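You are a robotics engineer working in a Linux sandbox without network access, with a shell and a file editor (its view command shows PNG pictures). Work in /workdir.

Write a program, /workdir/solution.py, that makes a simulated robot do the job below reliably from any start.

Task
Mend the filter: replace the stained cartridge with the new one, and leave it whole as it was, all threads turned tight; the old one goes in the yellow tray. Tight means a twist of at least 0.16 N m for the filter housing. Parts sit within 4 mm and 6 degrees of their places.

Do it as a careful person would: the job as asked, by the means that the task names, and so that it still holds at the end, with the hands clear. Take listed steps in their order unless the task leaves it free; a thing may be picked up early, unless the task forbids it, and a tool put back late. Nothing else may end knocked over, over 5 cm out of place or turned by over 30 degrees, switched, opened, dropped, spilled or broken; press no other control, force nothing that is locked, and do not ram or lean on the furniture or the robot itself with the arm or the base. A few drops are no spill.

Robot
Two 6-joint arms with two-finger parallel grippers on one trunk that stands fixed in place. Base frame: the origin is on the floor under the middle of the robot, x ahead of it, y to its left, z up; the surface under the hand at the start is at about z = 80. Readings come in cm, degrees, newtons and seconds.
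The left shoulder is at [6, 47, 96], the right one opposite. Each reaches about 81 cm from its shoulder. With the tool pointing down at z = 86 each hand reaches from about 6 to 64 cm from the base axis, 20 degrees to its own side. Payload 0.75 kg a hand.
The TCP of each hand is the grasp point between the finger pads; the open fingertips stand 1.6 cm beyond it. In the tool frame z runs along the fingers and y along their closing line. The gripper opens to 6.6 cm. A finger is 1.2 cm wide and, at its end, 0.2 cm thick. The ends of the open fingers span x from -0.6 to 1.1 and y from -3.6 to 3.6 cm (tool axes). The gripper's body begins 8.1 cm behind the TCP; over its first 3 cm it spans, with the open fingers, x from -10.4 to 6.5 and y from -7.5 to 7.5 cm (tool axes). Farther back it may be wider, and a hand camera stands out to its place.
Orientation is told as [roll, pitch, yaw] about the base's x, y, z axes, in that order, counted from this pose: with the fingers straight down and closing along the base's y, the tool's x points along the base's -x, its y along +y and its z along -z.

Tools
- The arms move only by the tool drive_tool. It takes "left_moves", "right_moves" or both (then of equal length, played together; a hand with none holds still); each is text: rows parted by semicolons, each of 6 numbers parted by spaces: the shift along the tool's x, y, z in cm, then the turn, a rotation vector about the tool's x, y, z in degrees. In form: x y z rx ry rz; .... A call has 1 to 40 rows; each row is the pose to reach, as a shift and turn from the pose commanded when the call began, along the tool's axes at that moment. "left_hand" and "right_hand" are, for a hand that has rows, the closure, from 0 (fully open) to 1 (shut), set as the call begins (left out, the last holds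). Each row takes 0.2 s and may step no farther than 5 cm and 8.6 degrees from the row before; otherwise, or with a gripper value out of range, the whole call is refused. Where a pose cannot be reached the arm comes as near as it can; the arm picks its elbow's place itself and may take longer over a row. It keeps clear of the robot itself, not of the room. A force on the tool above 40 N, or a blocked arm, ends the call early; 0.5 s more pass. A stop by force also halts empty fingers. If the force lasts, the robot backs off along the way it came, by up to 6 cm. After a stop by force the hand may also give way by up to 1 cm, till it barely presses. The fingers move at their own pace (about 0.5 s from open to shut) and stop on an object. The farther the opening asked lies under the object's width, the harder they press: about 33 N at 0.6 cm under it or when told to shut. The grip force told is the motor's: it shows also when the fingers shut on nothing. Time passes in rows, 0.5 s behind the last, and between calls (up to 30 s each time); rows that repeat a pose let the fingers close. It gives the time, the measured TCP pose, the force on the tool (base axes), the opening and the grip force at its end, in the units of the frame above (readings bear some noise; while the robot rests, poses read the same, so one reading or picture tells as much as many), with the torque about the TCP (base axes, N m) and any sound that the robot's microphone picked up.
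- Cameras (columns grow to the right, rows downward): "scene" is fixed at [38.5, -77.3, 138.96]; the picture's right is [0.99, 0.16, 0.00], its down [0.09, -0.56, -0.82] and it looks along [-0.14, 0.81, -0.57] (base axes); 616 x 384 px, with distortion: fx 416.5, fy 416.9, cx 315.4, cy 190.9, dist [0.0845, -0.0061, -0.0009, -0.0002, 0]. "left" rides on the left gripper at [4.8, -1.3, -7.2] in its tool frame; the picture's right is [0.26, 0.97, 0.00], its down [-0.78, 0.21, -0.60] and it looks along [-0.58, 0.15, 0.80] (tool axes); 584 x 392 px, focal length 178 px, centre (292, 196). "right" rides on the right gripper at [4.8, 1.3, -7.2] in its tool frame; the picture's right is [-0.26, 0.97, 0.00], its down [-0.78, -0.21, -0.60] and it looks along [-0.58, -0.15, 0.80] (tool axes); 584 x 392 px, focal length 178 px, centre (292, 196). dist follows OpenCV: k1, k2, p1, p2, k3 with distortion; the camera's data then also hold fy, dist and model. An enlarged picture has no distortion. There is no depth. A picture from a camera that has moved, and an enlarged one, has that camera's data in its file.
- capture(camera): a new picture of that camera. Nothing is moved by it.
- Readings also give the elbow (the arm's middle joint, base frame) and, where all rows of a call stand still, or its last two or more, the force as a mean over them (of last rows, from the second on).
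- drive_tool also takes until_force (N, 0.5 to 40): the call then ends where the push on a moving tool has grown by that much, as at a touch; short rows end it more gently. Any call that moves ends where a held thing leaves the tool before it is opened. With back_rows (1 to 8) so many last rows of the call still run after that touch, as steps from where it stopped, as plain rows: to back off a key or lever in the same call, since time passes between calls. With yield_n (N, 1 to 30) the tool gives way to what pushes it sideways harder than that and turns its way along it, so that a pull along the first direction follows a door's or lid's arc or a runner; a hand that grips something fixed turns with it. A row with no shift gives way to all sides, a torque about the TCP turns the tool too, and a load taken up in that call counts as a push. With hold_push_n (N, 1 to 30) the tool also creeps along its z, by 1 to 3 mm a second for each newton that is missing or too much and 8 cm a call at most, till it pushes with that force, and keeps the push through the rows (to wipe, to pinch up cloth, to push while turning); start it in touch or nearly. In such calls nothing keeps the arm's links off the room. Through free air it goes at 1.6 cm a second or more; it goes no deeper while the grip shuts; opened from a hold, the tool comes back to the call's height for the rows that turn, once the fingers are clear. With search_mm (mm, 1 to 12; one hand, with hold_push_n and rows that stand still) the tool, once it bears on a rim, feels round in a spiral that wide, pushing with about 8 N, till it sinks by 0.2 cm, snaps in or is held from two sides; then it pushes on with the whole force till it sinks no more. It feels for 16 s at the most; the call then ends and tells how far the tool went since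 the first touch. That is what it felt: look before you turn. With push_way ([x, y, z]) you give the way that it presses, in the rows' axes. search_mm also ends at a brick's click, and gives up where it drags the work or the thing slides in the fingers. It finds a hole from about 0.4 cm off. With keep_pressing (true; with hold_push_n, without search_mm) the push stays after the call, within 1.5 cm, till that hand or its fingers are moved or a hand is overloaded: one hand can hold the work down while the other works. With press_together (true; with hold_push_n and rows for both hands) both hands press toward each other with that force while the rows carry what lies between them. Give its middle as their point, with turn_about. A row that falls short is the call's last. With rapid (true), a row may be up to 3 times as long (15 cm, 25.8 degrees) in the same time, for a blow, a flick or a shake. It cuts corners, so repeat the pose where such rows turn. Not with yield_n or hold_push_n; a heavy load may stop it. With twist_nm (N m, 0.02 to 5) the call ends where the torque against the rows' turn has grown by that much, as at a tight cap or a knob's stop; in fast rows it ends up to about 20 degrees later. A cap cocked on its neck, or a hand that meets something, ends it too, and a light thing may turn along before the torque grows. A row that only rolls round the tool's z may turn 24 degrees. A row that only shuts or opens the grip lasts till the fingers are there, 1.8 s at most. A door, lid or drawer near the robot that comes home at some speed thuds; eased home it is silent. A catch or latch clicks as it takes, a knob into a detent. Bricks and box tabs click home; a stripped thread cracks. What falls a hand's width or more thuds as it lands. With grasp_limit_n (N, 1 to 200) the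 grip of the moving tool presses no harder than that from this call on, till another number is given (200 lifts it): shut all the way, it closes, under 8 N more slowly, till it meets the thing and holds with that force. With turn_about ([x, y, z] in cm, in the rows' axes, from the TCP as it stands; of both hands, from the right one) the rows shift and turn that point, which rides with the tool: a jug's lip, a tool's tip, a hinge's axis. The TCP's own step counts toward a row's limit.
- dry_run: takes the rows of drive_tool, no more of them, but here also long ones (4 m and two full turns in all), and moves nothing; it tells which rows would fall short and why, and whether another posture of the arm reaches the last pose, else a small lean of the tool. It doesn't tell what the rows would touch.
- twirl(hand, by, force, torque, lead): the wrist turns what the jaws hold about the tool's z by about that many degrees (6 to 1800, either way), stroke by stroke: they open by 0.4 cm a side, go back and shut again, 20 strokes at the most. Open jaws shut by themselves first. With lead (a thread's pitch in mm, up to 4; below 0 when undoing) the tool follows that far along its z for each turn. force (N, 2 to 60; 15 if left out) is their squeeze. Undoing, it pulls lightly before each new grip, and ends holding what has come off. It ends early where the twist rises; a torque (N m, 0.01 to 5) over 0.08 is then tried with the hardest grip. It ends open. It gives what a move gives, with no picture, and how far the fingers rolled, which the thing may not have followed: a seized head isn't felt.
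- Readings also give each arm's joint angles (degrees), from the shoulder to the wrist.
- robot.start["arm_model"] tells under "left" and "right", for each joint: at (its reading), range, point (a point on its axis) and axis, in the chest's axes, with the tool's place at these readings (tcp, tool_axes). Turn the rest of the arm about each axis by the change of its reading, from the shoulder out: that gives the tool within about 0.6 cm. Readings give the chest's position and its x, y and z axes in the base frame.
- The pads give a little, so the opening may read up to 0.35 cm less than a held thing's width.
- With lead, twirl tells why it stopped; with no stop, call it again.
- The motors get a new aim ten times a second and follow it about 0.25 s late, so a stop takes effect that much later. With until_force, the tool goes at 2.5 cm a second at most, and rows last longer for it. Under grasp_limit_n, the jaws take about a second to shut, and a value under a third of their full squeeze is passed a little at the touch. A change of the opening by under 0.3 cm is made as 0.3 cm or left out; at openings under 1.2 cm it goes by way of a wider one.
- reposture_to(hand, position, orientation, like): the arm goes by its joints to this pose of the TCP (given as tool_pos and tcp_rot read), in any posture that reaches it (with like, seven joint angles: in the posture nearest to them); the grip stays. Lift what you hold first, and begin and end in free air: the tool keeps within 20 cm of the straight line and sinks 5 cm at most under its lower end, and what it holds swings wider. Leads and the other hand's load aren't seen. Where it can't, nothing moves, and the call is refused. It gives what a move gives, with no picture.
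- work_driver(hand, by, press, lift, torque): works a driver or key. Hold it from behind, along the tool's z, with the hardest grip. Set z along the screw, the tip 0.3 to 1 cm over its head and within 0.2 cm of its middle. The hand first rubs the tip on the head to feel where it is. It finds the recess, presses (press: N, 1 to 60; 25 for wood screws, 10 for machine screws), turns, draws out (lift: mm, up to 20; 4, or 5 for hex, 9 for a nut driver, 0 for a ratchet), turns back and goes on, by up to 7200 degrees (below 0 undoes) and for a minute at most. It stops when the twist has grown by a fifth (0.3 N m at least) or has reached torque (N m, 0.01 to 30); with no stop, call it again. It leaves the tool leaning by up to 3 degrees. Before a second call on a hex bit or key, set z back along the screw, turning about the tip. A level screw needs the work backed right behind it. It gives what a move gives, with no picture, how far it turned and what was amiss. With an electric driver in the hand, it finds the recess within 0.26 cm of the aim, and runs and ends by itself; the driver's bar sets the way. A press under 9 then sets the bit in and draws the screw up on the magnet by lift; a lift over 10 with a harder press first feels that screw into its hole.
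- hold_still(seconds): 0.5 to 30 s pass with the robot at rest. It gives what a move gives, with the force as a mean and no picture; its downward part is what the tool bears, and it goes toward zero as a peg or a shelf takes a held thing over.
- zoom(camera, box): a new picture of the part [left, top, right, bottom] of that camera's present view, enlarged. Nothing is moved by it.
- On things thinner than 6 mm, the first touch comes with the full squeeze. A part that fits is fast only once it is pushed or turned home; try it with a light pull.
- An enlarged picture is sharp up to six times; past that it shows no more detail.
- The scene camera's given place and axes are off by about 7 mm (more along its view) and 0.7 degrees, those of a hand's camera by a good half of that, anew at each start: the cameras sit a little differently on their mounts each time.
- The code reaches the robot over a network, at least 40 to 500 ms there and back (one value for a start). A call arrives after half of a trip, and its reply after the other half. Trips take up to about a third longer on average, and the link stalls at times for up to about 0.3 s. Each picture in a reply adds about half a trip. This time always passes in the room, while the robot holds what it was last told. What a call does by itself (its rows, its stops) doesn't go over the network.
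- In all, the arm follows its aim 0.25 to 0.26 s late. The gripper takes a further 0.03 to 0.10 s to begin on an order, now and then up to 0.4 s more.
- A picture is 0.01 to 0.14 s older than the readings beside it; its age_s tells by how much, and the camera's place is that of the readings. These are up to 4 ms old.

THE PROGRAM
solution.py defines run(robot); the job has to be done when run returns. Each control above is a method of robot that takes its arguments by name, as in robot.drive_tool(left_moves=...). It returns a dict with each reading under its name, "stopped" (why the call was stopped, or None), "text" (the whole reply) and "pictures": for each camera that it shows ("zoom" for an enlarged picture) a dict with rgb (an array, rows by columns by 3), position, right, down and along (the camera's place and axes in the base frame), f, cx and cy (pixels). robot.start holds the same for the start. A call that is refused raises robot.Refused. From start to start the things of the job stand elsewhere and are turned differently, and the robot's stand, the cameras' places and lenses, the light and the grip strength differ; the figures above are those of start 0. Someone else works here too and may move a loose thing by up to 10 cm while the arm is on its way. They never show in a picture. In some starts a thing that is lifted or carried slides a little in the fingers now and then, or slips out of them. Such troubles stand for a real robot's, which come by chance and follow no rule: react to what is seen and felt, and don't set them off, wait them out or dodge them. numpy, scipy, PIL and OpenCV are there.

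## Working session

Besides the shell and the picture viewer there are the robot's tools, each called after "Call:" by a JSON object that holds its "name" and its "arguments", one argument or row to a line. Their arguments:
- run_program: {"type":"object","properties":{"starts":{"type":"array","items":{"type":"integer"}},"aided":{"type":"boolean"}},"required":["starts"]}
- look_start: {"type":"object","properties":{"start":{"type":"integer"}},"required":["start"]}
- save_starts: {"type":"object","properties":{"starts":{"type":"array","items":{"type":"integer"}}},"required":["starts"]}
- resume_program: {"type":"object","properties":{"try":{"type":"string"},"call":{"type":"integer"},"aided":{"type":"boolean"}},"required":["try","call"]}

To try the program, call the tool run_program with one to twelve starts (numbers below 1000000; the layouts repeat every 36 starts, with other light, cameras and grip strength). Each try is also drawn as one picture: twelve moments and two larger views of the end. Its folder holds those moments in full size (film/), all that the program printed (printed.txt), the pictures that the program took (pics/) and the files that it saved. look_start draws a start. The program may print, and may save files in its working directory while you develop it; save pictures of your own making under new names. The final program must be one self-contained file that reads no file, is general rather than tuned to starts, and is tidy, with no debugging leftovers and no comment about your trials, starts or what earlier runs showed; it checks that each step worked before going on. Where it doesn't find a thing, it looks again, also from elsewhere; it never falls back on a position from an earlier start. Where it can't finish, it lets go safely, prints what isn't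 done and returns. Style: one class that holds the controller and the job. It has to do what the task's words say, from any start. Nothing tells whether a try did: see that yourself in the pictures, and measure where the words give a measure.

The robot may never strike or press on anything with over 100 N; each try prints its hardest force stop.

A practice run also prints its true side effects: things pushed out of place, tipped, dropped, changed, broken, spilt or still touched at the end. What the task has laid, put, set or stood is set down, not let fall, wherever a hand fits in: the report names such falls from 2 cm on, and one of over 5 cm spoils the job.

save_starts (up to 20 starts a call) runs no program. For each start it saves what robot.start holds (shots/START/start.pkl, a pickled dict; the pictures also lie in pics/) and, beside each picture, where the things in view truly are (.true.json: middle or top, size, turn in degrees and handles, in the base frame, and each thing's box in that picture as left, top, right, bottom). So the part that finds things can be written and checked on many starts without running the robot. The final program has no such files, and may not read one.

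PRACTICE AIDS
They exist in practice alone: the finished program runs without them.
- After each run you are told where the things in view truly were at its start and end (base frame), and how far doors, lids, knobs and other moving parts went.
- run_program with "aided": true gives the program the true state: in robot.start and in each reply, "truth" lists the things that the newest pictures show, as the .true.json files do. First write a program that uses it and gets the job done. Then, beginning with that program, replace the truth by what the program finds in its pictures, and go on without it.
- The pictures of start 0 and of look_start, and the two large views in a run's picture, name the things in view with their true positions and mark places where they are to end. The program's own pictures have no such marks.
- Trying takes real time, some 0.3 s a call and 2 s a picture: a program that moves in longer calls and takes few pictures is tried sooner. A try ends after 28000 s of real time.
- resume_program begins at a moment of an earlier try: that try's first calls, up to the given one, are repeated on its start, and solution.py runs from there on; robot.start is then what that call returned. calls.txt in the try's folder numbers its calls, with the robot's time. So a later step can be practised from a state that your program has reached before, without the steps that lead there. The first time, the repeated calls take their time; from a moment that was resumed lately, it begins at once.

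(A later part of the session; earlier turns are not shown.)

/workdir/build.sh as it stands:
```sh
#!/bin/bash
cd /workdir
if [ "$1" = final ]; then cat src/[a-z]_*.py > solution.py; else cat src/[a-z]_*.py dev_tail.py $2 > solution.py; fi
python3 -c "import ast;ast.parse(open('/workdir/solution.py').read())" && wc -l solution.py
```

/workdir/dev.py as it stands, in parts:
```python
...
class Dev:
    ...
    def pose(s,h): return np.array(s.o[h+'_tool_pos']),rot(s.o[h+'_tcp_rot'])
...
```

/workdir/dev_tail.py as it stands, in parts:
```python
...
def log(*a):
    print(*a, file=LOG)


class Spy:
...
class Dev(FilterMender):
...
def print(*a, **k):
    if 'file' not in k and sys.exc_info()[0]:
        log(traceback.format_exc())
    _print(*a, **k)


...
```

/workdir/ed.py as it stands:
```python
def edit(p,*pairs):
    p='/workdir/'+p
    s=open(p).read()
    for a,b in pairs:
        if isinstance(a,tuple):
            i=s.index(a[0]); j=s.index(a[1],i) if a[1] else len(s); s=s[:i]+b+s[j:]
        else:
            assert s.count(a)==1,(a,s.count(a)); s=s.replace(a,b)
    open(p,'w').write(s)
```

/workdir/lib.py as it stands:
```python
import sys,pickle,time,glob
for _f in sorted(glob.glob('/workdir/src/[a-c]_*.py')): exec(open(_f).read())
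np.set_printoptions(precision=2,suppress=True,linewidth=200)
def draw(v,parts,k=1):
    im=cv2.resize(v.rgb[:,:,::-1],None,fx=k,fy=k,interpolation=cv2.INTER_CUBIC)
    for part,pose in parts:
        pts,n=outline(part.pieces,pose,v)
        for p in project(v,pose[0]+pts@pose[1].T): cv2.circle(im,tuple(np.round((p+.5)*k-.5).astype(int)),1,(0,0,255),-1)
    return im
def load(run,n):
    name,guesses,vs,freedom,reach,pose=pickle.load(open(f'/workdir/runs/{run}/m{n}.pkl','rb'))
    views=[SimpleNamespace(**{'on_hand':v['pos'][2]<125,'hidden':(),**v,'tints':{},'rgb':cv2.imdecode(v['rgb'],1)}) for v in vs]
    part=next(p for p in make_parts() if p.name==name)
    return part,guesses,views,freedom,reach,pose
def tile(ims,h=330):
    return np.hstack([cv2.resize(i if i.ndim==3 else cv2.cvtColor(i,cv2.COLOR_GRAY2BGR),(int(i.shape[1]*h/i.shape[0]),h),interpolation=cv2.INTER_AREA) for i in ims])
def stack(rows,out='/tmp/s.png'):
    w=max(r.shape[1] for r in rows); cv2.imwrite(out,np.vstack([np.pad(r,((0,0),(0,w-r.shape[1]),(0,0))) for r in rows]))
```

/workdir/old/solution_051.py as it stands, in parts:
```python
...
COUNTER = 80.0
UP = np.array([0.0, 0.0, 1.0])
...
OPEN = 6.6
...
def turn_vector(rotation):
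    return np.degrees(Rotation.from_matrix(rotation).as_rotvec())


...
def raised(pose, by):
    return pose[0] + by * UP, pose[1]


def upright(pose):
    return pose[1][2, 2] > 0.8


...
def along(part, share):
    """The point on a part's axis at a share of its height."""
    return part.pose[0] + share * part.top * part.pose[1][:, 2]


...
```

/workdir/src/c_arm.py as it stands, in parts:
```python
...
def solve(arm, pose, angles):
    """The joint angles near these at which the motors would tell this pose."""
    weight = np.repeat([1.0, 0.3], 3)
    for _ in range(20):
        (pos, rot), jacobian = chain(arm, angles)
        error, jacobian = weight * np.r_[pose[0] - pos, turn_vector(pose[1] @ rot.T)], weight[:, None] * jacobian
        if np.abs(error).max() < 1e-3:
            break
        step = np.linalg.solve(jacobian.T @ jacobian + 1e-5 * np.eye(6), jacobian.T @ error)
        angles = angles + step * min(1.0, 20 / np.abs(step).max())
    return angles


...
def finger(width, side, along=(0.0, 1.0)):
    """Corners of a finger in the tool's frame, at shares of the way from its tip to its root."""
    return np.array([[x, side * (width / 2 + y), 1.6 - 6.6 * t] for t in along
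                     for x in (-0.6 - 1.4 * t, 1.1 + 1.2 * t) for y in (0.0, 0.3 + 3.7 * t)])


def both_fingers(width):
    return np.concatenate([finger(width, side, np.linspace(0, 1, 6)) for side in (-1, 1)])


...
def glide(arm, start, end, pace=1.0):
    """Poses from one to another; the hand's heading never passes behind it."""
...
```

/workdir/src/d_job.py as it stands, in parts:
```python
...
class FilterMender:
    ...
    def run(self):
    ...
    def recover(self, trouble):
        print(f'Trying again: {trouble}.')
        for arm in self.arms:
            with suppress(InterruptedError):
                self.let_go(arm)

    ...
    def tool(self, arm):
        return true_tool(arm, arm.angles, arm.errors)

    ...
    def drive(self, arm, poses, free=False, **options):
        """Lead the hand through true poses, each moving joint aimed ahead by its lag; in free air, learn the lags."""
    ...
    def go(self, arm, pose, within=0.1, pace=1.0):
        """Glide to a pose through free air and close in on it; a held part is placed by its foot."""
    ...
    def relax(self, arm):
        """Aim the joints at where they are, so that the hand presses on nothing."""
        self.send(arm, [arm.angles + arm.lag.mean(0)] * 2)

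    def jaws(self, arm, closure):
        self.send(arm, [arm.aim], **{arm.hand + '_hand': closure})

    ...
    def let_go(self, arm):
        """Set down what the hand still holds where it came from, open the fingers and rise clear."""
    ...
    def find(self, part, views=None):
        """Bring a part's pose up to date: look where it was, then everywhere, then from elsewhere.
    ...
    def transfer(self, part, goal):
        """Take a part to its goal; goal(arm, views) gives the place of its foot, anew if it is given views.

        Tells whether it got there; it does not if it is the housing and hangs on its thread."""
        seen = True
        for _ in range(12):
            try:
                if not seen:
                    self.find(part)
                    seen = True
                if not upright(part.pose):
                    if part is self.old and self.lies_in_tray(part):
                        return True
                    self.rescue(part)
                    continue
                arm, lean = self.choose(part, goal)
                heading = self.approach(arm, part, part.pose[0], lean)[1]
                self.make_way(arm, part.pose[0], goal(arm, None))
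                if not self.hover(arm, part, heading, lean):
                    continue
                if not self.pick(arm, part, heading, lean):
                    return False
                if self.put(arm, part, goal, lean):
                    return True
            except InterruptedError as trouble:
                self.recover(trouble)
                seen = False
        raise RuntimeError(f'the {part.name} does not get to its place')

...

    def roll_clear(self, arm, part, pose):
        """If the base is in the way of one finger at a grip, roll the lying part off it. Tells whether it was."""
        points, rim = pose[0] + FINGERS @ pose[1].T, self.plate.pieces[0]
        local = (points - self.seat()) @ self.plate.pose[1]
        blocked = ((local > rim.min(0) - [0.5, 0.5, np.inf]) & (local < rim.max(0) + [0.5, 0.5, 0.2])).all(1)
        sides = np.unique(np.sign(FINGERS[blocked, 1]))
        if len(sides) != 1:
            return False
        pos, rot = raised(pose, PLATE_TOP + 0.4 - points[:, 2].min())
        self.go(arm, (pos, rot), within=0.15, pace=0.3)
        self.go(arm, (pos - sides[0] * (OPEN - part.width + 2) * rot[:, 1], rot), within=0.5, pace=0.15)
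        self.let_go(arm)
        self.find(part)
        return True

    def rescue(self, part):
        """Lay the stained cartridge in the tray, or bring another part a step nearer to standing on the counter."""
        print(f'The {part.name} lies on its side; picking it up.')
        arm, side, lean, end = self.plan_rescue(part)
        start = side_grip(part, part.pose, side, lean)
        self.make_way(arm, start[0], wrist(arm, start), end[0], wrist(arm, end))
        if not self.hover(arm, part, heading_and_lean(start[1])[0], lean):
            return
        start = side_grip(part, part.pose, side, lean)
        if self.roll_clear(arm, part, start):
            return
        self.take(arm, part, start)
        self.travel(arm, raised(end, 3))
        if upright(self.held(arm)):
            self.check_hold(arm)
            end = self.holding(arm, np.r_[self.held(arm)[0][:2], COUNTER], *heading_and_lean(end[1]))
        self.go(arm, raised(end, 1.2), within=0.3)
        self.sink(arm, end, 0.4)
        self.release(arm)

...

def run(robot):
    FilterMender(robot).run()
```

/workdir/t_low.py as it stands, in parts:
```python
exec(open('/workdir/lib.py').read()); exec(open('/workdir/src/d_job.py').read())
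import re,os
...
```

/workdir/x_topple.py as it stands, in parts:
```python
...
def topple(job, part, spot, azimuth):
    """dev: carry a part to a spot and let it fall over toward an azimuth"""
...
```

View /tmp/a.png

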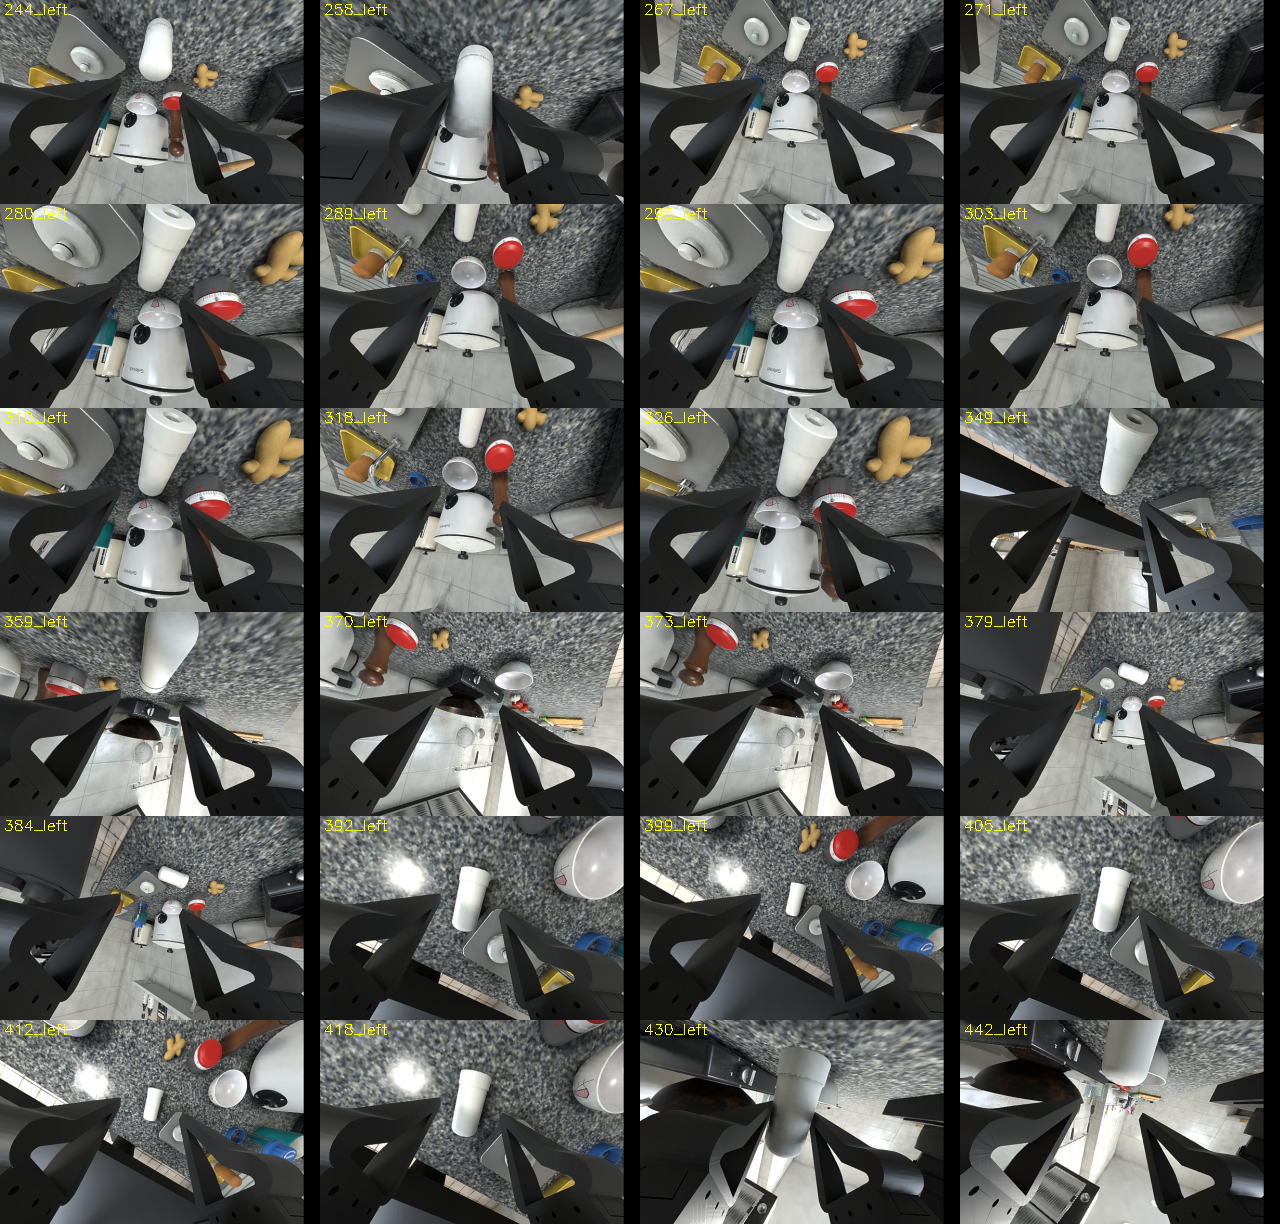

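```bash
cd /workdir && python3 - <<'E'
from ed import edit
edit('src/d_job.py',
(('    def roll_clear(self, arm, part, pose):', '    def rescue(self, part):'),
'''    def draw_clear(self, arm, part, pose):
        """If the base is in one finger's way at a grip, pinch the lying part higher up and draw it off the base.

        Tells whether that was needed."""
        points, rim = both_fingers(arm.width, 24), self.plate.pieces[0]
        local = (pose[0] + points @ pose[1].T - self.seat()) @ self.plate.pose[1]
        blocked = ((local > rim.min(0) - [0.3, 0.3, np.inf]) & (local < rim.max(0) + [0.3, 0.3, 0.0])).all(1)
        sides = np.unique(np.sign(points[blocked, 1]))
        if len(sides) != 1:
            return False
        pos, rot = raised(pose, 0.15 - local[blocked, 2].min())
        self.go(arm, (pos, rot), within=0.15, pace=0.3)
        self.jaws(arm, 1.0)
        self.go(arm, (pos + 0.2 * UP - 2.8 * sides[0] * rot[:, 1], rot), within=0.6, pace=0.15)
        self.let_go(arm)
        self.find(part)
        return True

'''),
('''        if self.roll_clear(arm, part, start):
''','''        self.jaws(arm, max(0.0, 1 - (part.width + 1) / OPEN))
        if self.draw_clear(arm, part, start):
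'''),
('''        for _ in range(12):
            try:
                if not seen:''','''        for _ in range(20):
            try:
                if not seen:'''))
edit('src/c_arm.py',
('''def both_fingers(width):
    return np.concatenate([finger(width, side, np.linspace(0, 1, 6)) for side in (-1, 1)])''',
'''def both_fingers(width, levels=6):
    return np.concatenate([finger(width, side, np.linspace(0, 1, levels)) for side in (-1, 1)])'''))
E
sed -i 's/roll_clear/draw_clear/g' dev_tail.py
python3 - <<'E'
s=open('/workdir/x_topple.py').read()
s=s[:s.index('def run(robot):')]+'''def run(robot):
    job = Dev(Spy(robot))
    real = job.transfer
    def transfer(part, goal):
        if part is job.new:
            for gap, side in ((0.3, 1), (1.2, 1), (0.3, -1)):
                seat, axes = job.plate.pose
                spot = np.r_[(seat + axes @ [6.3 * side, 5.5 + 2.2 + gap, 0])[:2], COUNTER]
                try:
                    topple(job, part, spot, turn_vector(axes)[2] + (180 if side > 0 else 0))
                    log('== gap', ((along(part, 0.55) - seat) @ axes)[:2] - [0, 5.5 + 2.05])
                    for _ in range(7):
                        if upright(part.pose): break
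                        try:
                            job.rescue(part)
                        except InterruptedError as e:
                            job.recover(e); job.find(part)
                except InterruptedError as e:
                    log('== topple failed', e); job.recover(e); job.find(part)
        return real(part, goal)
    job.transfer = transfer
    try:
        job.run()
    except Exception:
        log(traceback.format_exc()); print(traceback.format_exc()[-600:])
    log('cpu', time.process_time(), 'calls', job.robot.n, 'clock', job.robot.last['clock'])
'''
open('/workdir/x_near.py','w').write(s)
E
./build.sh dev x_near.py; awk 'length>120' src/*.py
```

```text
1744 solution.py
```

Call:
{"name": "run_program", "arguments": {
  "starts": [21,8],
  "aided": true
}}

```text
start 21: the program ran to its end; ended at 1116 s after 713 calls; force stops 0; side effects: none; picture: runs/052_start21/film.png
truly, at the start (base frame, cm): cartridge middle [47.3, 16.6, 84.6], turned 162.0 degrees; filter housing middle [41.5, 5.0, 90.0], turned -90.0 degrees; stained cartridge middle [41.5, 5.0, 88.8], turned -90.0 degrees; scrap top [40.0, -17.5, 80.4], turned -88.0 degrees; yellow tray middle [40.0, -17.5, 81.1], turned -88.0 degrees; water filter base middle [41.5, 1.2, 87.0], turned -90.0 degrees; dial middle [60.0, 14.0, 84.8], turned to 0.0 degrees (shut 0.0, open 355.0); ginger root middle [58.5, 22.0, 81.1], turned -10.0 degrees; kitchen timer middle [60.0, 14.0, 81.7], turned -100.0 degrees; small rice bowl middle [48.2, 44.0, 82.8], turned -100.0 degrees; small sauce bowl middle [59.5, 3.0, 82.5], turned -120.0 degrees; pepper mill's head middle [70.0, 10.0, 94.7], turned to 0.0 degrees (shut 0.0, open 360.0); mug middle [59.0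, -26.0, 84.7], turned -120.0 degrees; rice cooker heat dial middle [64.3, -8.8, 85.2], turned to 210.0 degrees (shut 210.0, open 0.0); induction plate heat dial middle [61.4, 39.0, 83.7], turned to 210.0 degrees (shut 210.0, open 0.0)
truly, at the end (base frame, cm): cartridge middle [41.6, 4.7, 88.8], turned 27.0 degrees; filter housing middle [41.6, 4.7, 90.0], turned -12.0 degrees; stained cartridge middle [39.6, -17.0, 85.0], turned -125.0 degrees; scrap top [40.0, -17.5, 80.4], turned -88.0 degrees; yellow tray middle [40.0, -17.5, 81.1], turned -88.0 degrees; water filter base middle [41.6, 0.9, 87.0], turned -90.0 degrees; small rice bowl middle [48.2, 44.0, 82.8], turned -100.0 degrees; dial middle [60.0, 14.0, 84.8], turned to 0.0 degrees (shut 0.0, open 355.0); ginger root middle [58.5, 22.0, 81.1], turned -10.0 degrees; mug middle [59.0, -26.0, 84.7], turned -120.0 degrees; kitchen timer middle [60.0, 14.0, 81.7], turned -100.0 degrees; rice cooker heat dial middle [64.3, -8.8, 85.2], turned to 210.0 degrees (shut 210.0, open 0.0); small sauce bowl middle [59.5, 3.0, 82.5], turned -120.0 degrees; striped tea towel middle [41.1, -44.7, 80.1], its own corners [[29.8, -31.2, 80.1], [29.4, -57.0, 80.1], [51.6, -57.7, 80.3], [52.1, -32.0, 80.1]], 100% lying open; induction plate heat dial middle [61.4, 39.0, 83.7], turned to 210.0 degrees (shut 210.0, open 0.0); pepper mill's head middle [70.0, 10.0, 94.7], turned to 0.0 degrees (shut 0.0, open 360.0)
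truly, parts that move: dial turns from 0 (shut) to 355 (open) degrees: 0 at the start, 0 to 0 on the way, 0 at the end; pepper mill's head turns from 0 (shut) to 360 (open) degrees: 0 at the start, 0 to 0 on the way, 0 at the end; rice cooker heat dial turns from 210 (shut) to 0 (open) degrees: 210 at the start, 210 to 210 on the way, 210 at the end; induction plate heat dial turns from 210 (shut) to 0 (open) degrees: 210 at the start, 210 to 210 on the way, 210 at the end; kettle switch turns from 0 (shut) to 14 (open) degrees: 0 at the start, 0 to 0 on the way, 0 at the end; kettle lid turns from 0 (shut) to 82 (open) degrees: -0 at the start, -0 to -0 on the way, -0 at the end; right pan cupboard door turns from 0 (shut) to 108 (open) degrees: 0 at the start, 0 to 0 on the way, 0 at the end
The new cartridge lies on its side; picking it up.
The new cartridge lies on its side; picking it up.
The new cartridge lies on its side; picking it up.
The new cartridge lies on its side; picking it up.
The new cartridge lies on its side; picking it up.
The new cartridge lies on its side; picking it up.
The new cartridge lies on its side; picking it up.
Trying again: stopped in row 1 (left hand): the held thing left the tool; the commanded pose is now the measured one.
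Trying again: the left fingers did not close on their part.
Trying again: the left fingers did not close on their part.
The new cartridge lies on its side; picking it up.
The new cartridge lies on its side; picking it up.
The new cartridge lies on its side; picking it up.
The new cartridge lies on its side; picking it up.
The new cartridge lies on its side; picking it up.
The housing is down on its seat, tightened with about 0.48 N m.
The filter is mended.

start 8: the program ran to its end; ended at 1958 s after 979 calls; force stops 0; side effects: none; picture: runs/052_start8/film.png
truly, at the start (base frame, cm): cartridge middle [37.0, 15.5, 84.6], turned 83.0 degrees; filter housing middle [41.5, 5.0, 90.0], turned -90.0 degrees; stained cartridge middle [41.5, 5.0, 88.8], turned -90.0 degrees; scrap top [40.0, -17.5, 80.4], turned -88.0 degrees; water filter base middle [41.5, 1.2, 87.0], turned -90.0 degrees; yellow tray middle [40.0, -17.5, 81.1], turned -88.0 degrees; dial middle [60.0, 14.0, 84.8], turned to 0.0 degrees (shut 0.0, open 355.0); kitchen timer middle [60.0, 14.0, 81.7], turned -100.0 degrees; ginger root middle [58.5, 22.0, 81.1], turned -10.0 degrees; small sauce bowl middle [59.5, 3.0, 82.5], turned -120.0 degrees; pepper mill's head middle [70.0, 10.0, 94.7], turned to 0.0 degrees (shut 0.0, open 360.0); small rice bowl middle [48.2, 44.0, 82.8], turned -100.0 degrees; pepper mill middle [70.0, 10.0, 86.1], turned -90.0 degrees; induction plate heat dial middle [61.4, 39.0, 83.7], turned to 210.0 degrees (shut 210.0, open 0.0); rice cooker heat dial middle [64.3, -8.8, 85.2], turned to 210.0 degrees (shut 210.0, open 0.0); mug middle [59.0, -26.0, 84.7], turned -120.0 degrees
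truly, at the end (base frame, cm): cartridge middle [41.5, 4.6, 88.8], turned 52.0 degrees; filter housing middle [41.5, 4.6, 90.0], turned -106.0 degrees; stained cartridge middle [40.2, -17.4, 85.0], turned -127.0 degrees; scrap top [40.0, -17.5, 80.4], turned -88.0 degrees; yellow tray middle [40.0, -17.5, 81.1], turned -88.0 degrees; water filter base middle [41.4, 0.7, 87.0], turned -91.0 degrees; small rice bowl middle [48.2, 44.0, 82.8], turned -100.0 degrees; dial middle [60.0, 14.0, 84.8], turned to 0.0 degrees (shut 0.0, open 355.0); mug middle [59.0, -26.0, 84.7], turned -120.0 degrees; ginger root middle [58.5, 22.0, 81.1], turned -10.0 degrees; rice cooker heat dial middle [64.3, -8.8, 85.2], turned to 210.0 degrees (shut 210.0, open 0.0); kitchen timer middle [60.0, 14.0, 81.7], turned -100.0 degrees; small sauce bowl middle [59.5, 3.0, 82.5], turned -120.0 degrees; striped tea towel middle [41.1, -44.7, 80.1], its own corners [[29.8, -31.2, 80.1], [29.4, -57.0, 80.1], [51.6, -57.7, 80.3], [52.1, -32.0, 80.1]], 100% lying open; induction plate heat dial middle [61.4, 39.0, 83.7], turned to 210.0 degrees (shut 210.0, open 0.0); pepper mill's head middle [70.0, 10.0, 94.7], turned to 0.0 degrees (shut 0.0, open 360.0)
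truly, parts that move: dial turns from 0 (shut) to 355 (open) degrees: 0 at the start, 0 to 0 on the way, 0 at the end; pepper mill's head turns from 0 (shut) to 360 (open) degrees: 0 at the start, 0 to 0 on the way, 0 at the end; induction plate heat dial turns from 210 (shut) to 0 (open) degrees: 210 at the start, 210 to 210 on the way, 210 at the end; rice cooker heat dial turns from 210 (shut) to 0 (open) degrees: 210 at the start, 210 to 210 on the way, 210 at the end; kettle switch turns from 0 (shut) to 14 (open) degrees: 0 at the start, 0 to 0 on the way, 0 at the end; kettle lid turns from 0 (shut) to 82 (open) degrees: -0 at the start, -0 to -0 on the way, -0 at the end; right pan cupboard door turns from 0 (shut) to 108 (open) degrees: 0 at the start, 0 to 0 on the way, 0 at the end
The new cartridge lies on its side; picking it up.
The new cartridge lies on its side; picking it up.
The new cartridge lies on its side; picking it up.
Trying again: stopped in row 6 (left hand): the held thing left the tool; the commanded pose is now the measured one.
The new cartridge lies on its side; picking it up.
The new cartridge lies on its side; picking it up.
The new cartridge lies on its side; picking it up.
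The new cartridge lies on its side; picking it up.
The new cartridge lies on its side; picking it up.
The new cartridge lies on its side; picking it up.
The new cartridge lies on its side; picking it up.
The new cartridge lies on its side; picking it up.
The new cartridge lies on its side; picking it up.
Trying again: stopped in row 7 (left hand): the held thing left the tool; the commanded pose is now the measured one.
The new cartridge lies on its side; picking it up.
The new cartridge lies on its side; picking it up.
The new cartridge lies on its side; picking it up.
The new cartridge lies on its side; picking it up.
Trying again: stopped in row 2 (left hand): the held thing left the tool; the commanded pose is now the measured one.
The housing is down on its seat, tightened with about 0.56 N m.
The filter is mended.
```

```bash
cd /workdir && for s in 21 8; do echo "#### $s"; awk '/== toppled/{on=1} on' runs/052_start$s/log.txt | grep -E "== (gap|draw|topple|rescue)|!! STOP|jaws (1.0|0.2)" | sed -E 's/new cartridge //; s/ moved.*//; s/^\[([0-9]+) t[0-9]+\] */\1 /; s/; the comm.*//; s/stopped in row//; s/  +/ /g; s/ yaw[-0-9.]+//' | cut -c1-100 | grep -v "jaws 0.24" | head -48; done; grep "jaws 0.2" runs/052_start21/log.txt | head -2 | cut -c1-80
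```

```text
#### 21
234 == toppled [37.77 12.2 82.35] [1. 0.08 0.03] T [41.8, 12.6] z79.4 tilt91
== gap [ 1.16 -0.08]
234 == rescue left 1 2 [38. 17. 82.88] [-120. -0.]
241 == rescue left -1 26 [37.74 20.85 82.81] [30. 25.]
252 jaws 1.0 0.0 11.1
259 == draw_clear True [46.94 12.91 81.98] T [42.2, 12.6] z79.4 tilt91
259 == rescue left -1 26 [37.74 20.85 82.81] [30. 25.]
267 jaws 1.0 0.0 17.4
274 == draw_clear True [47.18 13.17 82.1 ] T [42.5, 13.0] z79.7 tilt91
274 == rescue left -1 26 [37.74 20.85 82.81] [30. 25.]
282 jaws 1.0 0.0 16.7
289 == draw_clear True [47.3 12.66 82.02] T [42.6, 12.5] z79.3 tilt91
289 == rescue left -1 25 [37.74 20.85 82.81] [30. 25.]
298 jaws 1.0 0.0 17.1
305 == draw_clear True [47.82 12.63 81.89] T [43.0, 12.4] z79.4 tilt91
305 == rescue left -1 26 [37.74 20.85 82.81] [30. 25.]
314 jaws 1.0 0.0 17.6
321 == draw_clear True [48.23 12.48 82.11] T [43.5, 12.3] z79.4 tilt91
321 == rescue left -1 26 [37.74 20.85 82.81] [30. 25.]
 !! STOP 329 1 (left hand): the held thing left the tool
353 jaws 1.0 0.0 17.4
== topple failed the left fingers did not close on their part
369 jaws 1.0 0.0 17.0
== topple failed the left fingers did not close on their part
375 == rescue left -1 26 [37.74 20.85 82.81] [30. 25.]
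383 jaws 1.0 0.0 17.6
393 == draw_clear True [48.6 14.18 82.22] T [43.9, 14.1] z79.0 tilt91
393 == rescue left -1 26 [37.74 20.85 82.81] [30. 25.]
401 jaws 1.0 3.86 21.6
408 == draw_clear True [39.79 16.12 82.22] T [43.9, 16.5] z78.9 tilt91
408 == rescue left 1 3 [38. 17. 82.88] [-120. -0.]
415 == rescue left -1 26 [37.74 20.85 82.81] [30. 25.]
424 == draw_clear False [48.59 16.61 82.15] T [43.9, 16.5] z78.9 tilt91
427 jaws 1.0 3.98 22.3
443 == rescue left -1 46 [37.63 20.68 85.55] [-139. -45.]
453 == draw_clear False [42.68 23.13 82.16] T [38.6, 20.8] z78.9 tilt91
457 jaws 1.0 4.0 22.2
506 jaws 1.0 3.98 22.4
567 jaws 1.0 5.85 21.7
632 jaws 1.0 4.03 21.7
644 jaws 1.0 4.09 21.9
662 jaws 1.0 4.12 21.8
675 jaws 1.0 4.03 22.3
690 jaws 1.0 4.09 22.0
#### 8
244 == toppled [45.1 22.54 82.15] [-1. -0.06 -0.01] T [40.6, 22.3] z78.9 tilt91
== gap [-1.38 9.63]
244 == rescue left -1 25 [49.74 12.85 82.81] [30. 25.]
254 == draw_clear False [45.15 22.38 82.14] T [40.6, 22.2] z78.9 tilt91
256 jaws 1.0 4.0 23.5
274 == rescue left 1 -23 [37.51 20.58 85.32] [41. 68.]
285 == draw_clear False [54.69 15.13 82.2 ] T [50.8, 12.9] z78.9 tilt91
287 jaws 1.0 4.0 24.4
323 jaws 1.0 4.01 24.2
356 == toppled [46.52 14.03 82.3 ] [-1. -0.06 -0.03] T [42.0, 13.8] z79.4 tilt91
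== gap [0.03 1.15]
356 == rescue left -1 2 [50. 13. 82.88] [30. -0.]
366 jaws 1.0 3.52 23.8
 !! STOP 367 6 (left hand): the held thing left the tool
376 == rescue left -1 25 [49.74 12.85 82.81] [30. 25.]
389 == draw_clear False [46.42 16.89 82.24] T [41.9, 16.5] z79.0 tilt91
391 jaws 1.0 3.98 24.2
407 == rescue left 1 -23 [37.51 20.58 85.32] [41. 68.]
418 == draw_clear False [54.64 14.87 82.2 ] T [50.7, 12.6] z79.0 tilt91
424 jaws 1.0 3.98 24.2
458 jaws 1.0 4.0 23.8
480 == toppled [36.01 12.82 82.15] [ 1. -0.03 -0.03] T [40.7, 12.6] z79.1 tilt91
== gap [-0.37 0.11]
480 == rescue left 1 -23 [37.51 20.58 85.32] [41. 68.]
492 jaws 1.0 0.0 16.8
499 == draw_clear True [36.15 12.74 82.21] T [40.7, 12.6] z78.9 tilt92
499 == rescue left 1 -24 [37.51 20.58 85.32] [41. 68.]
510 jaws 1.0 0.0 18.5
517 == draw_clear True [36.15 12.65 82.14] T [40.7, 12.6] z78.9 tilt91
517 == rescue left 1 -23 [37.51 20.58 85.32] [41. 68.]
525 jaws 1.0 0.0 19.0
532 == draw_clear True [36.44 12.65 82.2 ] T [41.0, 12.5] z78.9 tilt92
532 == rescue left 1 -24 [37.51 20.58 85.32] [41. 68.]
544 jaws 1.0 0.0 18.7
551 == draw_clear True [36.46 12.66 82.21] T [41.1, 12.5] z78.9 tilt92
551 == rescue left 1 -23 [37.51 20.58 85.32] [41. 68.]
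560 jaws 1.0 0.0 18.8
567 == draw_clear True [36.85 12.74 82.12] T [41.4, 12.6] z79.3 tilt91
567 == rescue left 1 -23 [37.51 20.58 85.32] [41. 68.]
577 jaws 1.0 0.0 18.5
587 == draw_clear True [37.18 15.27 82.18] T [41.8, 15.0] z79.4 tilt91
587 == rescue left 1 -1 [38. 17. 82.88] [-120. -0.]
595 == draw_clear False [37.19 15.22 82.27] T [41.8, 15.0] z79.4 tilt91
597 jaws 1.0 3.97 24.1
 !! STOP 599 7 (left hand): the held thing left the tool
608 == rescue left 1 -23 [37.51 20.58 85.32] [41. 68.]
619 jaws 1.0 0.0 18.8
626 == draw_clear True [36.08 12.42 82.13] T [40.7, 12.3] z79.3 tilt91
[250 t422]   jaws 0.24242424242424243 4.98 0.0 moved [ 0.01 -0.13  0.07] F [0.5,
[265 t442]   jaws 0.24242424242424243 4.98 0.1 moved [-0.03  0.05 -0.  ] F [-2.0
```

```bash
cd /workdir && n=$(grep -n "STOP 329" runs/052_start21/log.txt | head -1 | cut -d: -f1); sed -n "$n,$((n+75))p" runs/052_start21/log.txt | grep -E " m[0-9]+ |jaws|==" | sed -E 's/new cartridge //; s/ moved.*//; s/  +/ /g' | cut -c1-150 | head -24; cat t_m.py | head -30
```

```text
 self.jaws(arm, 1.0)
 File "solution.py", line 1634, in jaws
 super().jaws(arm, closure)
 File "solution.py", line 842, in jaws
[330 t531] jaws 0.0 6.61 0.0
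[335 t534] m42 OK [48.35 12.59 82.15] ax [-57.28 -0.33] [0.8 0.99 0.57] T [43.6, 12.4] z79.3 yaw-85.0 tilt91
[335 t534] == choose left 15 [47.94 14.02 80. ]
[346 t552] m43 OK [48.36 12.59 82.12] ax [-57.28 -0.25] [0.26 0.75 0.57] T [43.6, 12.4] z79.3 yaw-85.0 tilt91
[353 t566] jaws 1.0 0.0 17.4
== topple failed the left fingers did not close on their part
[354 t567] jaws 0.0 6.58 0.0
[359 t569] m44 OK [48.37 12.6 82.06] ax [-57.28 -0.28] [0.88 0.94 0.62] T [43.6, 12.4] z79.3 yaw-85.0 tilt91
[359 t569] == choose left 10 [35.34 13.09 80. ]
[366 t578] m45 OK [48.35 12.6 82.1 ] ax [-57.28 -0.35] [0.26 0.73 0.51] T [43.6, 12.4] z79.3 yaw-85.0 tilt91
[369 t586] jaws 1.0 0.0 17.0
== topple failed the left fingers did not close on their part
exec(open('/workdir/lib.py').read())
rows=[]
for a in sys.argv[1:]:
    run,n=a.split(':'); part,guesses,views,freedom,reach,pose=load(run,n)
    fits=[fit_part(part,g,views,freedom or (part.freedom if upright(g) else [1.5,1.5,.7,6,6,15]),reach) for g in guesses]; p,sh=max(fits,key=lambda f:sum(f[1]))
    print(a,part.name,p[0],np.degrees(p[1][:2,2]),np.round(sh,2))
    rows.append(tile([draw(v,[(part,p)]) for v in views[:3]]+[np.clip(tint(v,part.colour)*128+64,0,255).astype(np.uint8) for v in views[:2]],260))
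stack(rows)
```

```bash
cd /workdir && python3 - <<'E'
from ed import edit
edit('src/d_job.py',
(('    def draw_clear(self, arm, part, pose):', '    def rescue(self, part):'),
'''    def roll_clear(self, arm, part, pose):
        """If the base is in one finger's way at a grip, slide that finger off its edge and down behind the lying part.

        This rolls the part off the base. Tells whether it was needed."""
        points, rim = both_fingers(arm.width, 24), self.plate.pieces[0]
        local = (pose[0] + points @ pose[1].T - self.seat()) @ self.plate.pose[1]
        blocked = ((local > rim.min(0) - [0.3, 0.3, np.inf]) & (local < rim.max(0) + [0.3, 0.3, 0.0])).all(1)
        sides = np.unique(np.sign(points[blocked, 1]))
        if len(sides) != 1:
            return False
        self.go(arm, raised(pose, -local[blocked, 2].min()), within=0.2, pace=0.3)
        self.drive(arm, glide(arm, self.tool(arm), (pose[0] - 3.5 * sides[0] * pose[1][:, 1], pose[1]), 0.12))
        self.relax(arm)
        self.let_go(arm)
        self.find(part)
        return True

'''),
('self.draw_clear(arm, part, start)','self.roll_clear(arm, part, start)'))
E
sed -i 's/draw_clear/roll_clear/g' dev_tail.py
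sed -i 's/for _ in range(7):/for _ in range(10):/; s/((0.3, 1), (1.2, 1), (0.3, -1))/((0.3, 1), (0.3, -1))/' x_near.py
./build.sh dev x_near.py; awk 'length>120' src/*.py
```

```text
1743 solution.py
```

Call:
{"name": "run_program", "arguments": {
  "starts": [21,57]
}}

```text
start 21: the program ran to its end; ended at 1065 s after 647 calls; force stops 0; side effects: none; picture: runs/053_start21/film.png
truly, at the start (base frame, cm): cartridge middle [47.3, 16.6, 84.6], turned 162.0 degrees; filter housing middle [41.5, 5.0, 90.0], turned -90.0 degrees; stained cartridge middle [41.5, 5.0, 88.8], turned -90.0 degrees; scrap top [40.0, -17.5, 80.4], turned -88.0 degrees; yellow tray middle [40.0, -17.5, 81.1], turned -88.0 degrees; water filter base middle [41.5, 1.2, 87.0], turned -90.0 degrees; dial middle [60.0, 14.0, 84.8], turned to 0.0 degrees (shut 0.0, open 355.0); ginger root middle [58.5, 22.0, 81.1], turned -10.0 degrees; kitchen timer middle [60.0, 14.0, 81.7], turned -100.0 degrees; small rice bowl middle [48.2, 44.0, 82.8], turned -100.0 degrees; small sauce bowl middle [59.5, 3.0, 82.5], turned -120.0 degrees; pepper mill's head middle [70.0, 10.0, 94.7], turned to 0.0 degrees (shut 0.0, open 360.0); mug middle [59.0, -26.0, 84.7], turned -120.0 degrees; rice cooker heat dial middle [64.3, -8.8, 85.2], turned to 210.0 degrees (shut 210.0, open 0.0); induction plate heat dial middle [61.4, 39.0, 83.7], turned to 210.0 degrees (shut 210.0, open 0.0)
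truly, at the end (base frame, cm): cartridge middle [41.5, 5.2, 88.8], turned -144.0 degrees; filter housing middle [41.4, 5.2, 90.0], turned -10.0 degrees; stained cartridge middle [39.6, -17.0, 85.0], turned -122.0 degrees; scrap top [40.0, -17.5, 80.4], turned -88.0 degrees; yellow tray middle [40.0, -17.5, 81.1], turned -88.0 degrees; water filter base middle [41.5, 1.3, 87.0], turned -89.0 degrees; small rice bowl middle [48.2, 44.0, 82.8], turned -100.0 degrees; mug middle [59.0, -26.0, 84.7], turned -120.0 degrees; dial middle [60.0, 14.0, 84.8], turned to 0.0 degrees (shut 0.0, open 355.0); ginger root middle [58.5, 22.0, 81.1], turned -10.0 degrees; rice cooker heat dial middle [64.3, -8.8, 85.2], turned to 210.0 degrees (shut 210.0, open 0.0); kitchen timer middle [60.0, 14.0, 81.7], turned -100.0 degrees; small sauce bowl middle [59.5, 3.0, 82.5], turned -120.0 degrees; striped tea towel middle [41.1, -44.7, 80.1], its own corners [[29.8, -31.2, 80.1], [29.4, -57.0, 80.1], [51.6, -57.7, 80.3], [52.1, -32.0, 80.1]], 100% lying open; induction plate heat dial middle [61.4, 39.0, 83.7], turned to 210.0 degrees (shut 210.0, open 0.0); pepper mill's head middle [70.0, 10.0, 94.7], turned to 0.0 degrees (shut 0.0, open 360.0)
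truly, parts that move: dial turns from 0 (shut) to 355 (open) degrees: 0 at the start, 0 to 0 on the way, 0 at the end; pepper mill's head turns from 0 (shut) to 360 (open) degrees: 0 at the start, 0 to 0 on the way, 0 at the end; rice cooker heat dial turns from 210 (shut) to 0 (open) degrees: 210 at the start, 210 to 210 on the way, 210 at the end; induction plate heat dial turns from 210 (shut) to 0 (open) degrees: 210 at the start, 210 to 210 on the way, 210 at the end; kettle switch turns from 0 (shut) to 14 (open) degrees: 0 at the start, 0 to 0 on the way, 0 at the end; kettle lid turns from 0 (shut) to 82 (open) degrees: -0 at the start, -0 to -0 on the way, -0 at the end; right pan cupboard door turns from 0 (shut) to 108 (open) degrees: 0 at the start, 0 to 0 on the way, 0 at the end
The new cartridge lies on its side; picking it up.
The new cartridge lies on its side; picking it up.
The new cartridge lies on its side; picking it up.
The new cartridge lies on its side; picking it up.
The new cartridge lies on its side; picking it up.
The housing is down on its seat, tightened with about 0.58 N m.
The filter is mended.

start 57: the program ran to its end; ended at 1065 s after 661 calls; force stops 0; side effects: none; picture: runs/053_start57/film.png
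truly, at the start (base frame, cm): cartridge middle [47.3, 16.6, 84.6], turned 162.0 degrees; filter housing middle [41.5, 5.0, 90.0], turned -90.0 degrees; stained cartridge middle [41.5, 5.0, 88.8], turned -90.0 degrees; scrap top [40.0, -17.5, 80.4], turned -88.0 degrees; water filter base middle [41.5, 1.2, 87.0], turned -90.0 degrees; yellow tray middle [40.0, -17.5, 81.1], turned -88.0 degrees; dial middle [60.0, 14.0, 84.8], turned to 0.0 degrees (shut 0.0, open 355.0); kitchen timer middle [60.0, 14.0, 81.7], turned -100.0 degrees; small sauce bowl middle [59.5, 3.0, 82.5], turned -120.0 degrees; ginger root middle [58.5, 22.0, 81.1], turned -10.0 degrees; pepper mill's head middle [70.0, 10.0, 94.7], turned to 0.0 degrees (shut 0.0, open 360.0); small rice bowl middle [48.2, 44.0, 82.8], turned -100.0 degrees; pepper mill middle [70.0, 10.0, 86.1], turned -90.0 degrees; rice cooker heat dial middle [64.3, -8.8, 85.2], turned to 210.0 degrees (shut 210.0, open 0.0); mug middle [59.0, -26.0, 84.7], turned -120.0 degrees; induction plate heat dial middle [61.4, 39.0, 83.7], turned to 210.0 degrees (shut 210.0, open 0.0)
truly, at the end (base frame, cm): cartridge middle [41.5, 5.0, 88.8], turned -3.0 degrees; filter housing middle [41.5, 5.1, 90.0], turned -24.0 degrees; stained cartridge middle [40.1, -17.4, 85.0], turned -125.0 degrees; scrap top [40.0, -17.5, 80.4], turned -88.0 degrees; yellow tray middle [40.0, -17.5, 81.1], turned -88.0 degrees; water filter base middle [41.6, 1.2, 87.0], turned -89.0 degrees; mug middle [59.0, -26.0, 84.7], turned -120.0 degrees; small rice bowl middle [48.2, 44.0, 82.8], turned -100.0 degrees; dial middle [60.0, 14.0, 84.8], turned to 0.0 degrees (shut 0.0, open 355.0); ginger root middle [58.5, 22.0, 81.1], turned -10.0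 degrees; rice cooker heat dial middle [64.3, -8.8, 85.2], turned to 210.0 degrees (shut 210.0, open 0.0); small sauce bowl middle [59.5, 3.0, 82.5], turned -120.0 degrees; kitchen timer middle [60.0, 14.0, 81.7], turned -100.0 degrees; striped tea towel middle [41.1, -44.7, 80.1], its own corners [[29.8, -31.2, 80.1], [29.4, -57.0, 80.1], [51.6, -57.7, 80.3], [52.1, -32.0, 80.1]], 100% lying open; induction plate heat dial middle [61.4, 39.0, 83.7], turned to 210.0 degrees (shut 210.0, open 0.0); pepper mill's head middle [70.0, 10.0, 94.7], turned to 0.0 degrees (shut 0.0, open 360.0)
truly, parts that move: dial turns from 0 (shut) to 355 (open) degrees: 0 at the start, 0 to 0 on the way, 0 at the end; pepper mill's head turns from 0 (shut) to 360 (open) degrees: 0 at the start, 0 to 0 on the way, 0 at the end; rice cooker heat dial turns from 210 (shut) to 0 (open) degrees: 210 at the start, 210 to 210 on the way, 210 at the end; induction plate heat dial turns from 210 (shut) to 0 (open) degrees: 210 at the start, 210 to 210 on the way, 210 at the end; kettle switch turns from 0 (shut) to 14 (open) degrees: 0 at the start, 0 to 0 on the way, 0 at the end; kettle lid turns from 0 (shut) to 82 (open) degrees: -0 at the start, -0 to -0 on the way, -0 at the end; right pan cupboard door turns from 0 (shut) to 108 (open) degrees: 0 at the start, 0 to 0 on the way, 0 at the end
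The new cartridge lies on its side; picking it up.
The new cartridge lies on its side; picking it up.
The new cartridge lies on its side; picking it up.
The new cartridge lies on its side; picking it up.
The new cartridge lies on its side; picking it up.
The new cartridge lies on its side; picking it up.
The housing is down on its seat, tightened with about 0.48 N m.
The filter is mended.
```

```bash
cd /workdir && for s in 21 57; do echo "#### $s"; awk '/== toppled/{on=1} on' runs/053_start$s/log.txt | awk '/== choose housing/{exit} 1' | grep -E "== (gap|roll|topple)|!! STOP" | sed -E 's/new cartridge //; s/ moved.*//; s/^\[([0-9]+) t[0-9]+\] */\1 /; s/; the comm.*//; s/  +/ /g' | cut -c1-100; grep -B12 "roll_clear new cartridge True" runs/053_start$s/log.txt | grep " dr " | sed -E 's/.*err/err/; s/  +/ /g' | cut -c1-90; done
```

```text
#### 21
246 == toppled [46.36 23.7 82.23] [-1. -0.09 -0.02] 
== gap [-0.44 10.65]
255 == roll_clear False [46.47 23.4 82.13] 
284 == roll_clear False [42.55 23.26 82.16] 
344 == toppled [36.89 13.22 82.22] [ 1. 0.05 -0.02] 
== gap [0.21 0.86]
364 == roll_clear True [36.8 15.97 82.09] 
373 == roll_clear False [36.81 15.94 82.15] 
404 == roll_clear False [40.56 21.46 82.03] 
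err [-0.03 -0.33 0.07] [-0.11 -0.03 -0.19] F [3.9, -2.4, 0.1] T [-0.02, 0.03, 0.05] w 4.98
#### 57
245 == toppled [46.18 14.25 82.16] [-1. -0.01 -0.02] 
== gap [-0.62 1.7 ]
266 == roll_clear True [46.2 16.65 82.2 ] 
271 == roll_clear False [46.23 16.65 82.19] 
300 == roll_clear False [42.52 23.24 82.18] 
362 == toppled [37.61 12.63 82.13] [ 1. 0.01 -0.03] 
== gap [0.93 0.21]
385 == roll_clear True [37.77 15.26 82.27] 
392 == roll_clear False [37.79 15.24 82.28] 
420 == roll_clear False [40.72 21.01 82.1 ] 
err [-0.13 0.06 0.15] [ 0.02 0.01 -0.03] F [-1.5, 2.5, -0.3] T [-0.01, 0.0, -0.05] w 5.0 t
err [-0.02 -0.23 -0.05] [-0.13 -0.17 -0.34] F [1.1, -1.1, -1.2] T [-0.01, -0.07, -0.03] w 
```

```bash
cd /workdir && ./build.sh final && awk 'length>120' solution.py | wc -l && grep -cE "truth|pickle|[^_.]open\(|imwrite|class Dev|class Spy" solution.py; grep -c "^class " solution.py; diff old/solution_051.py solution.py | grep -c '^[<>]'; cp solution.py old/solution_054.py; rm -rf old/src_054; cp -r src old/src_054
```

```text
1549 solution.py
0
0
1
25
```

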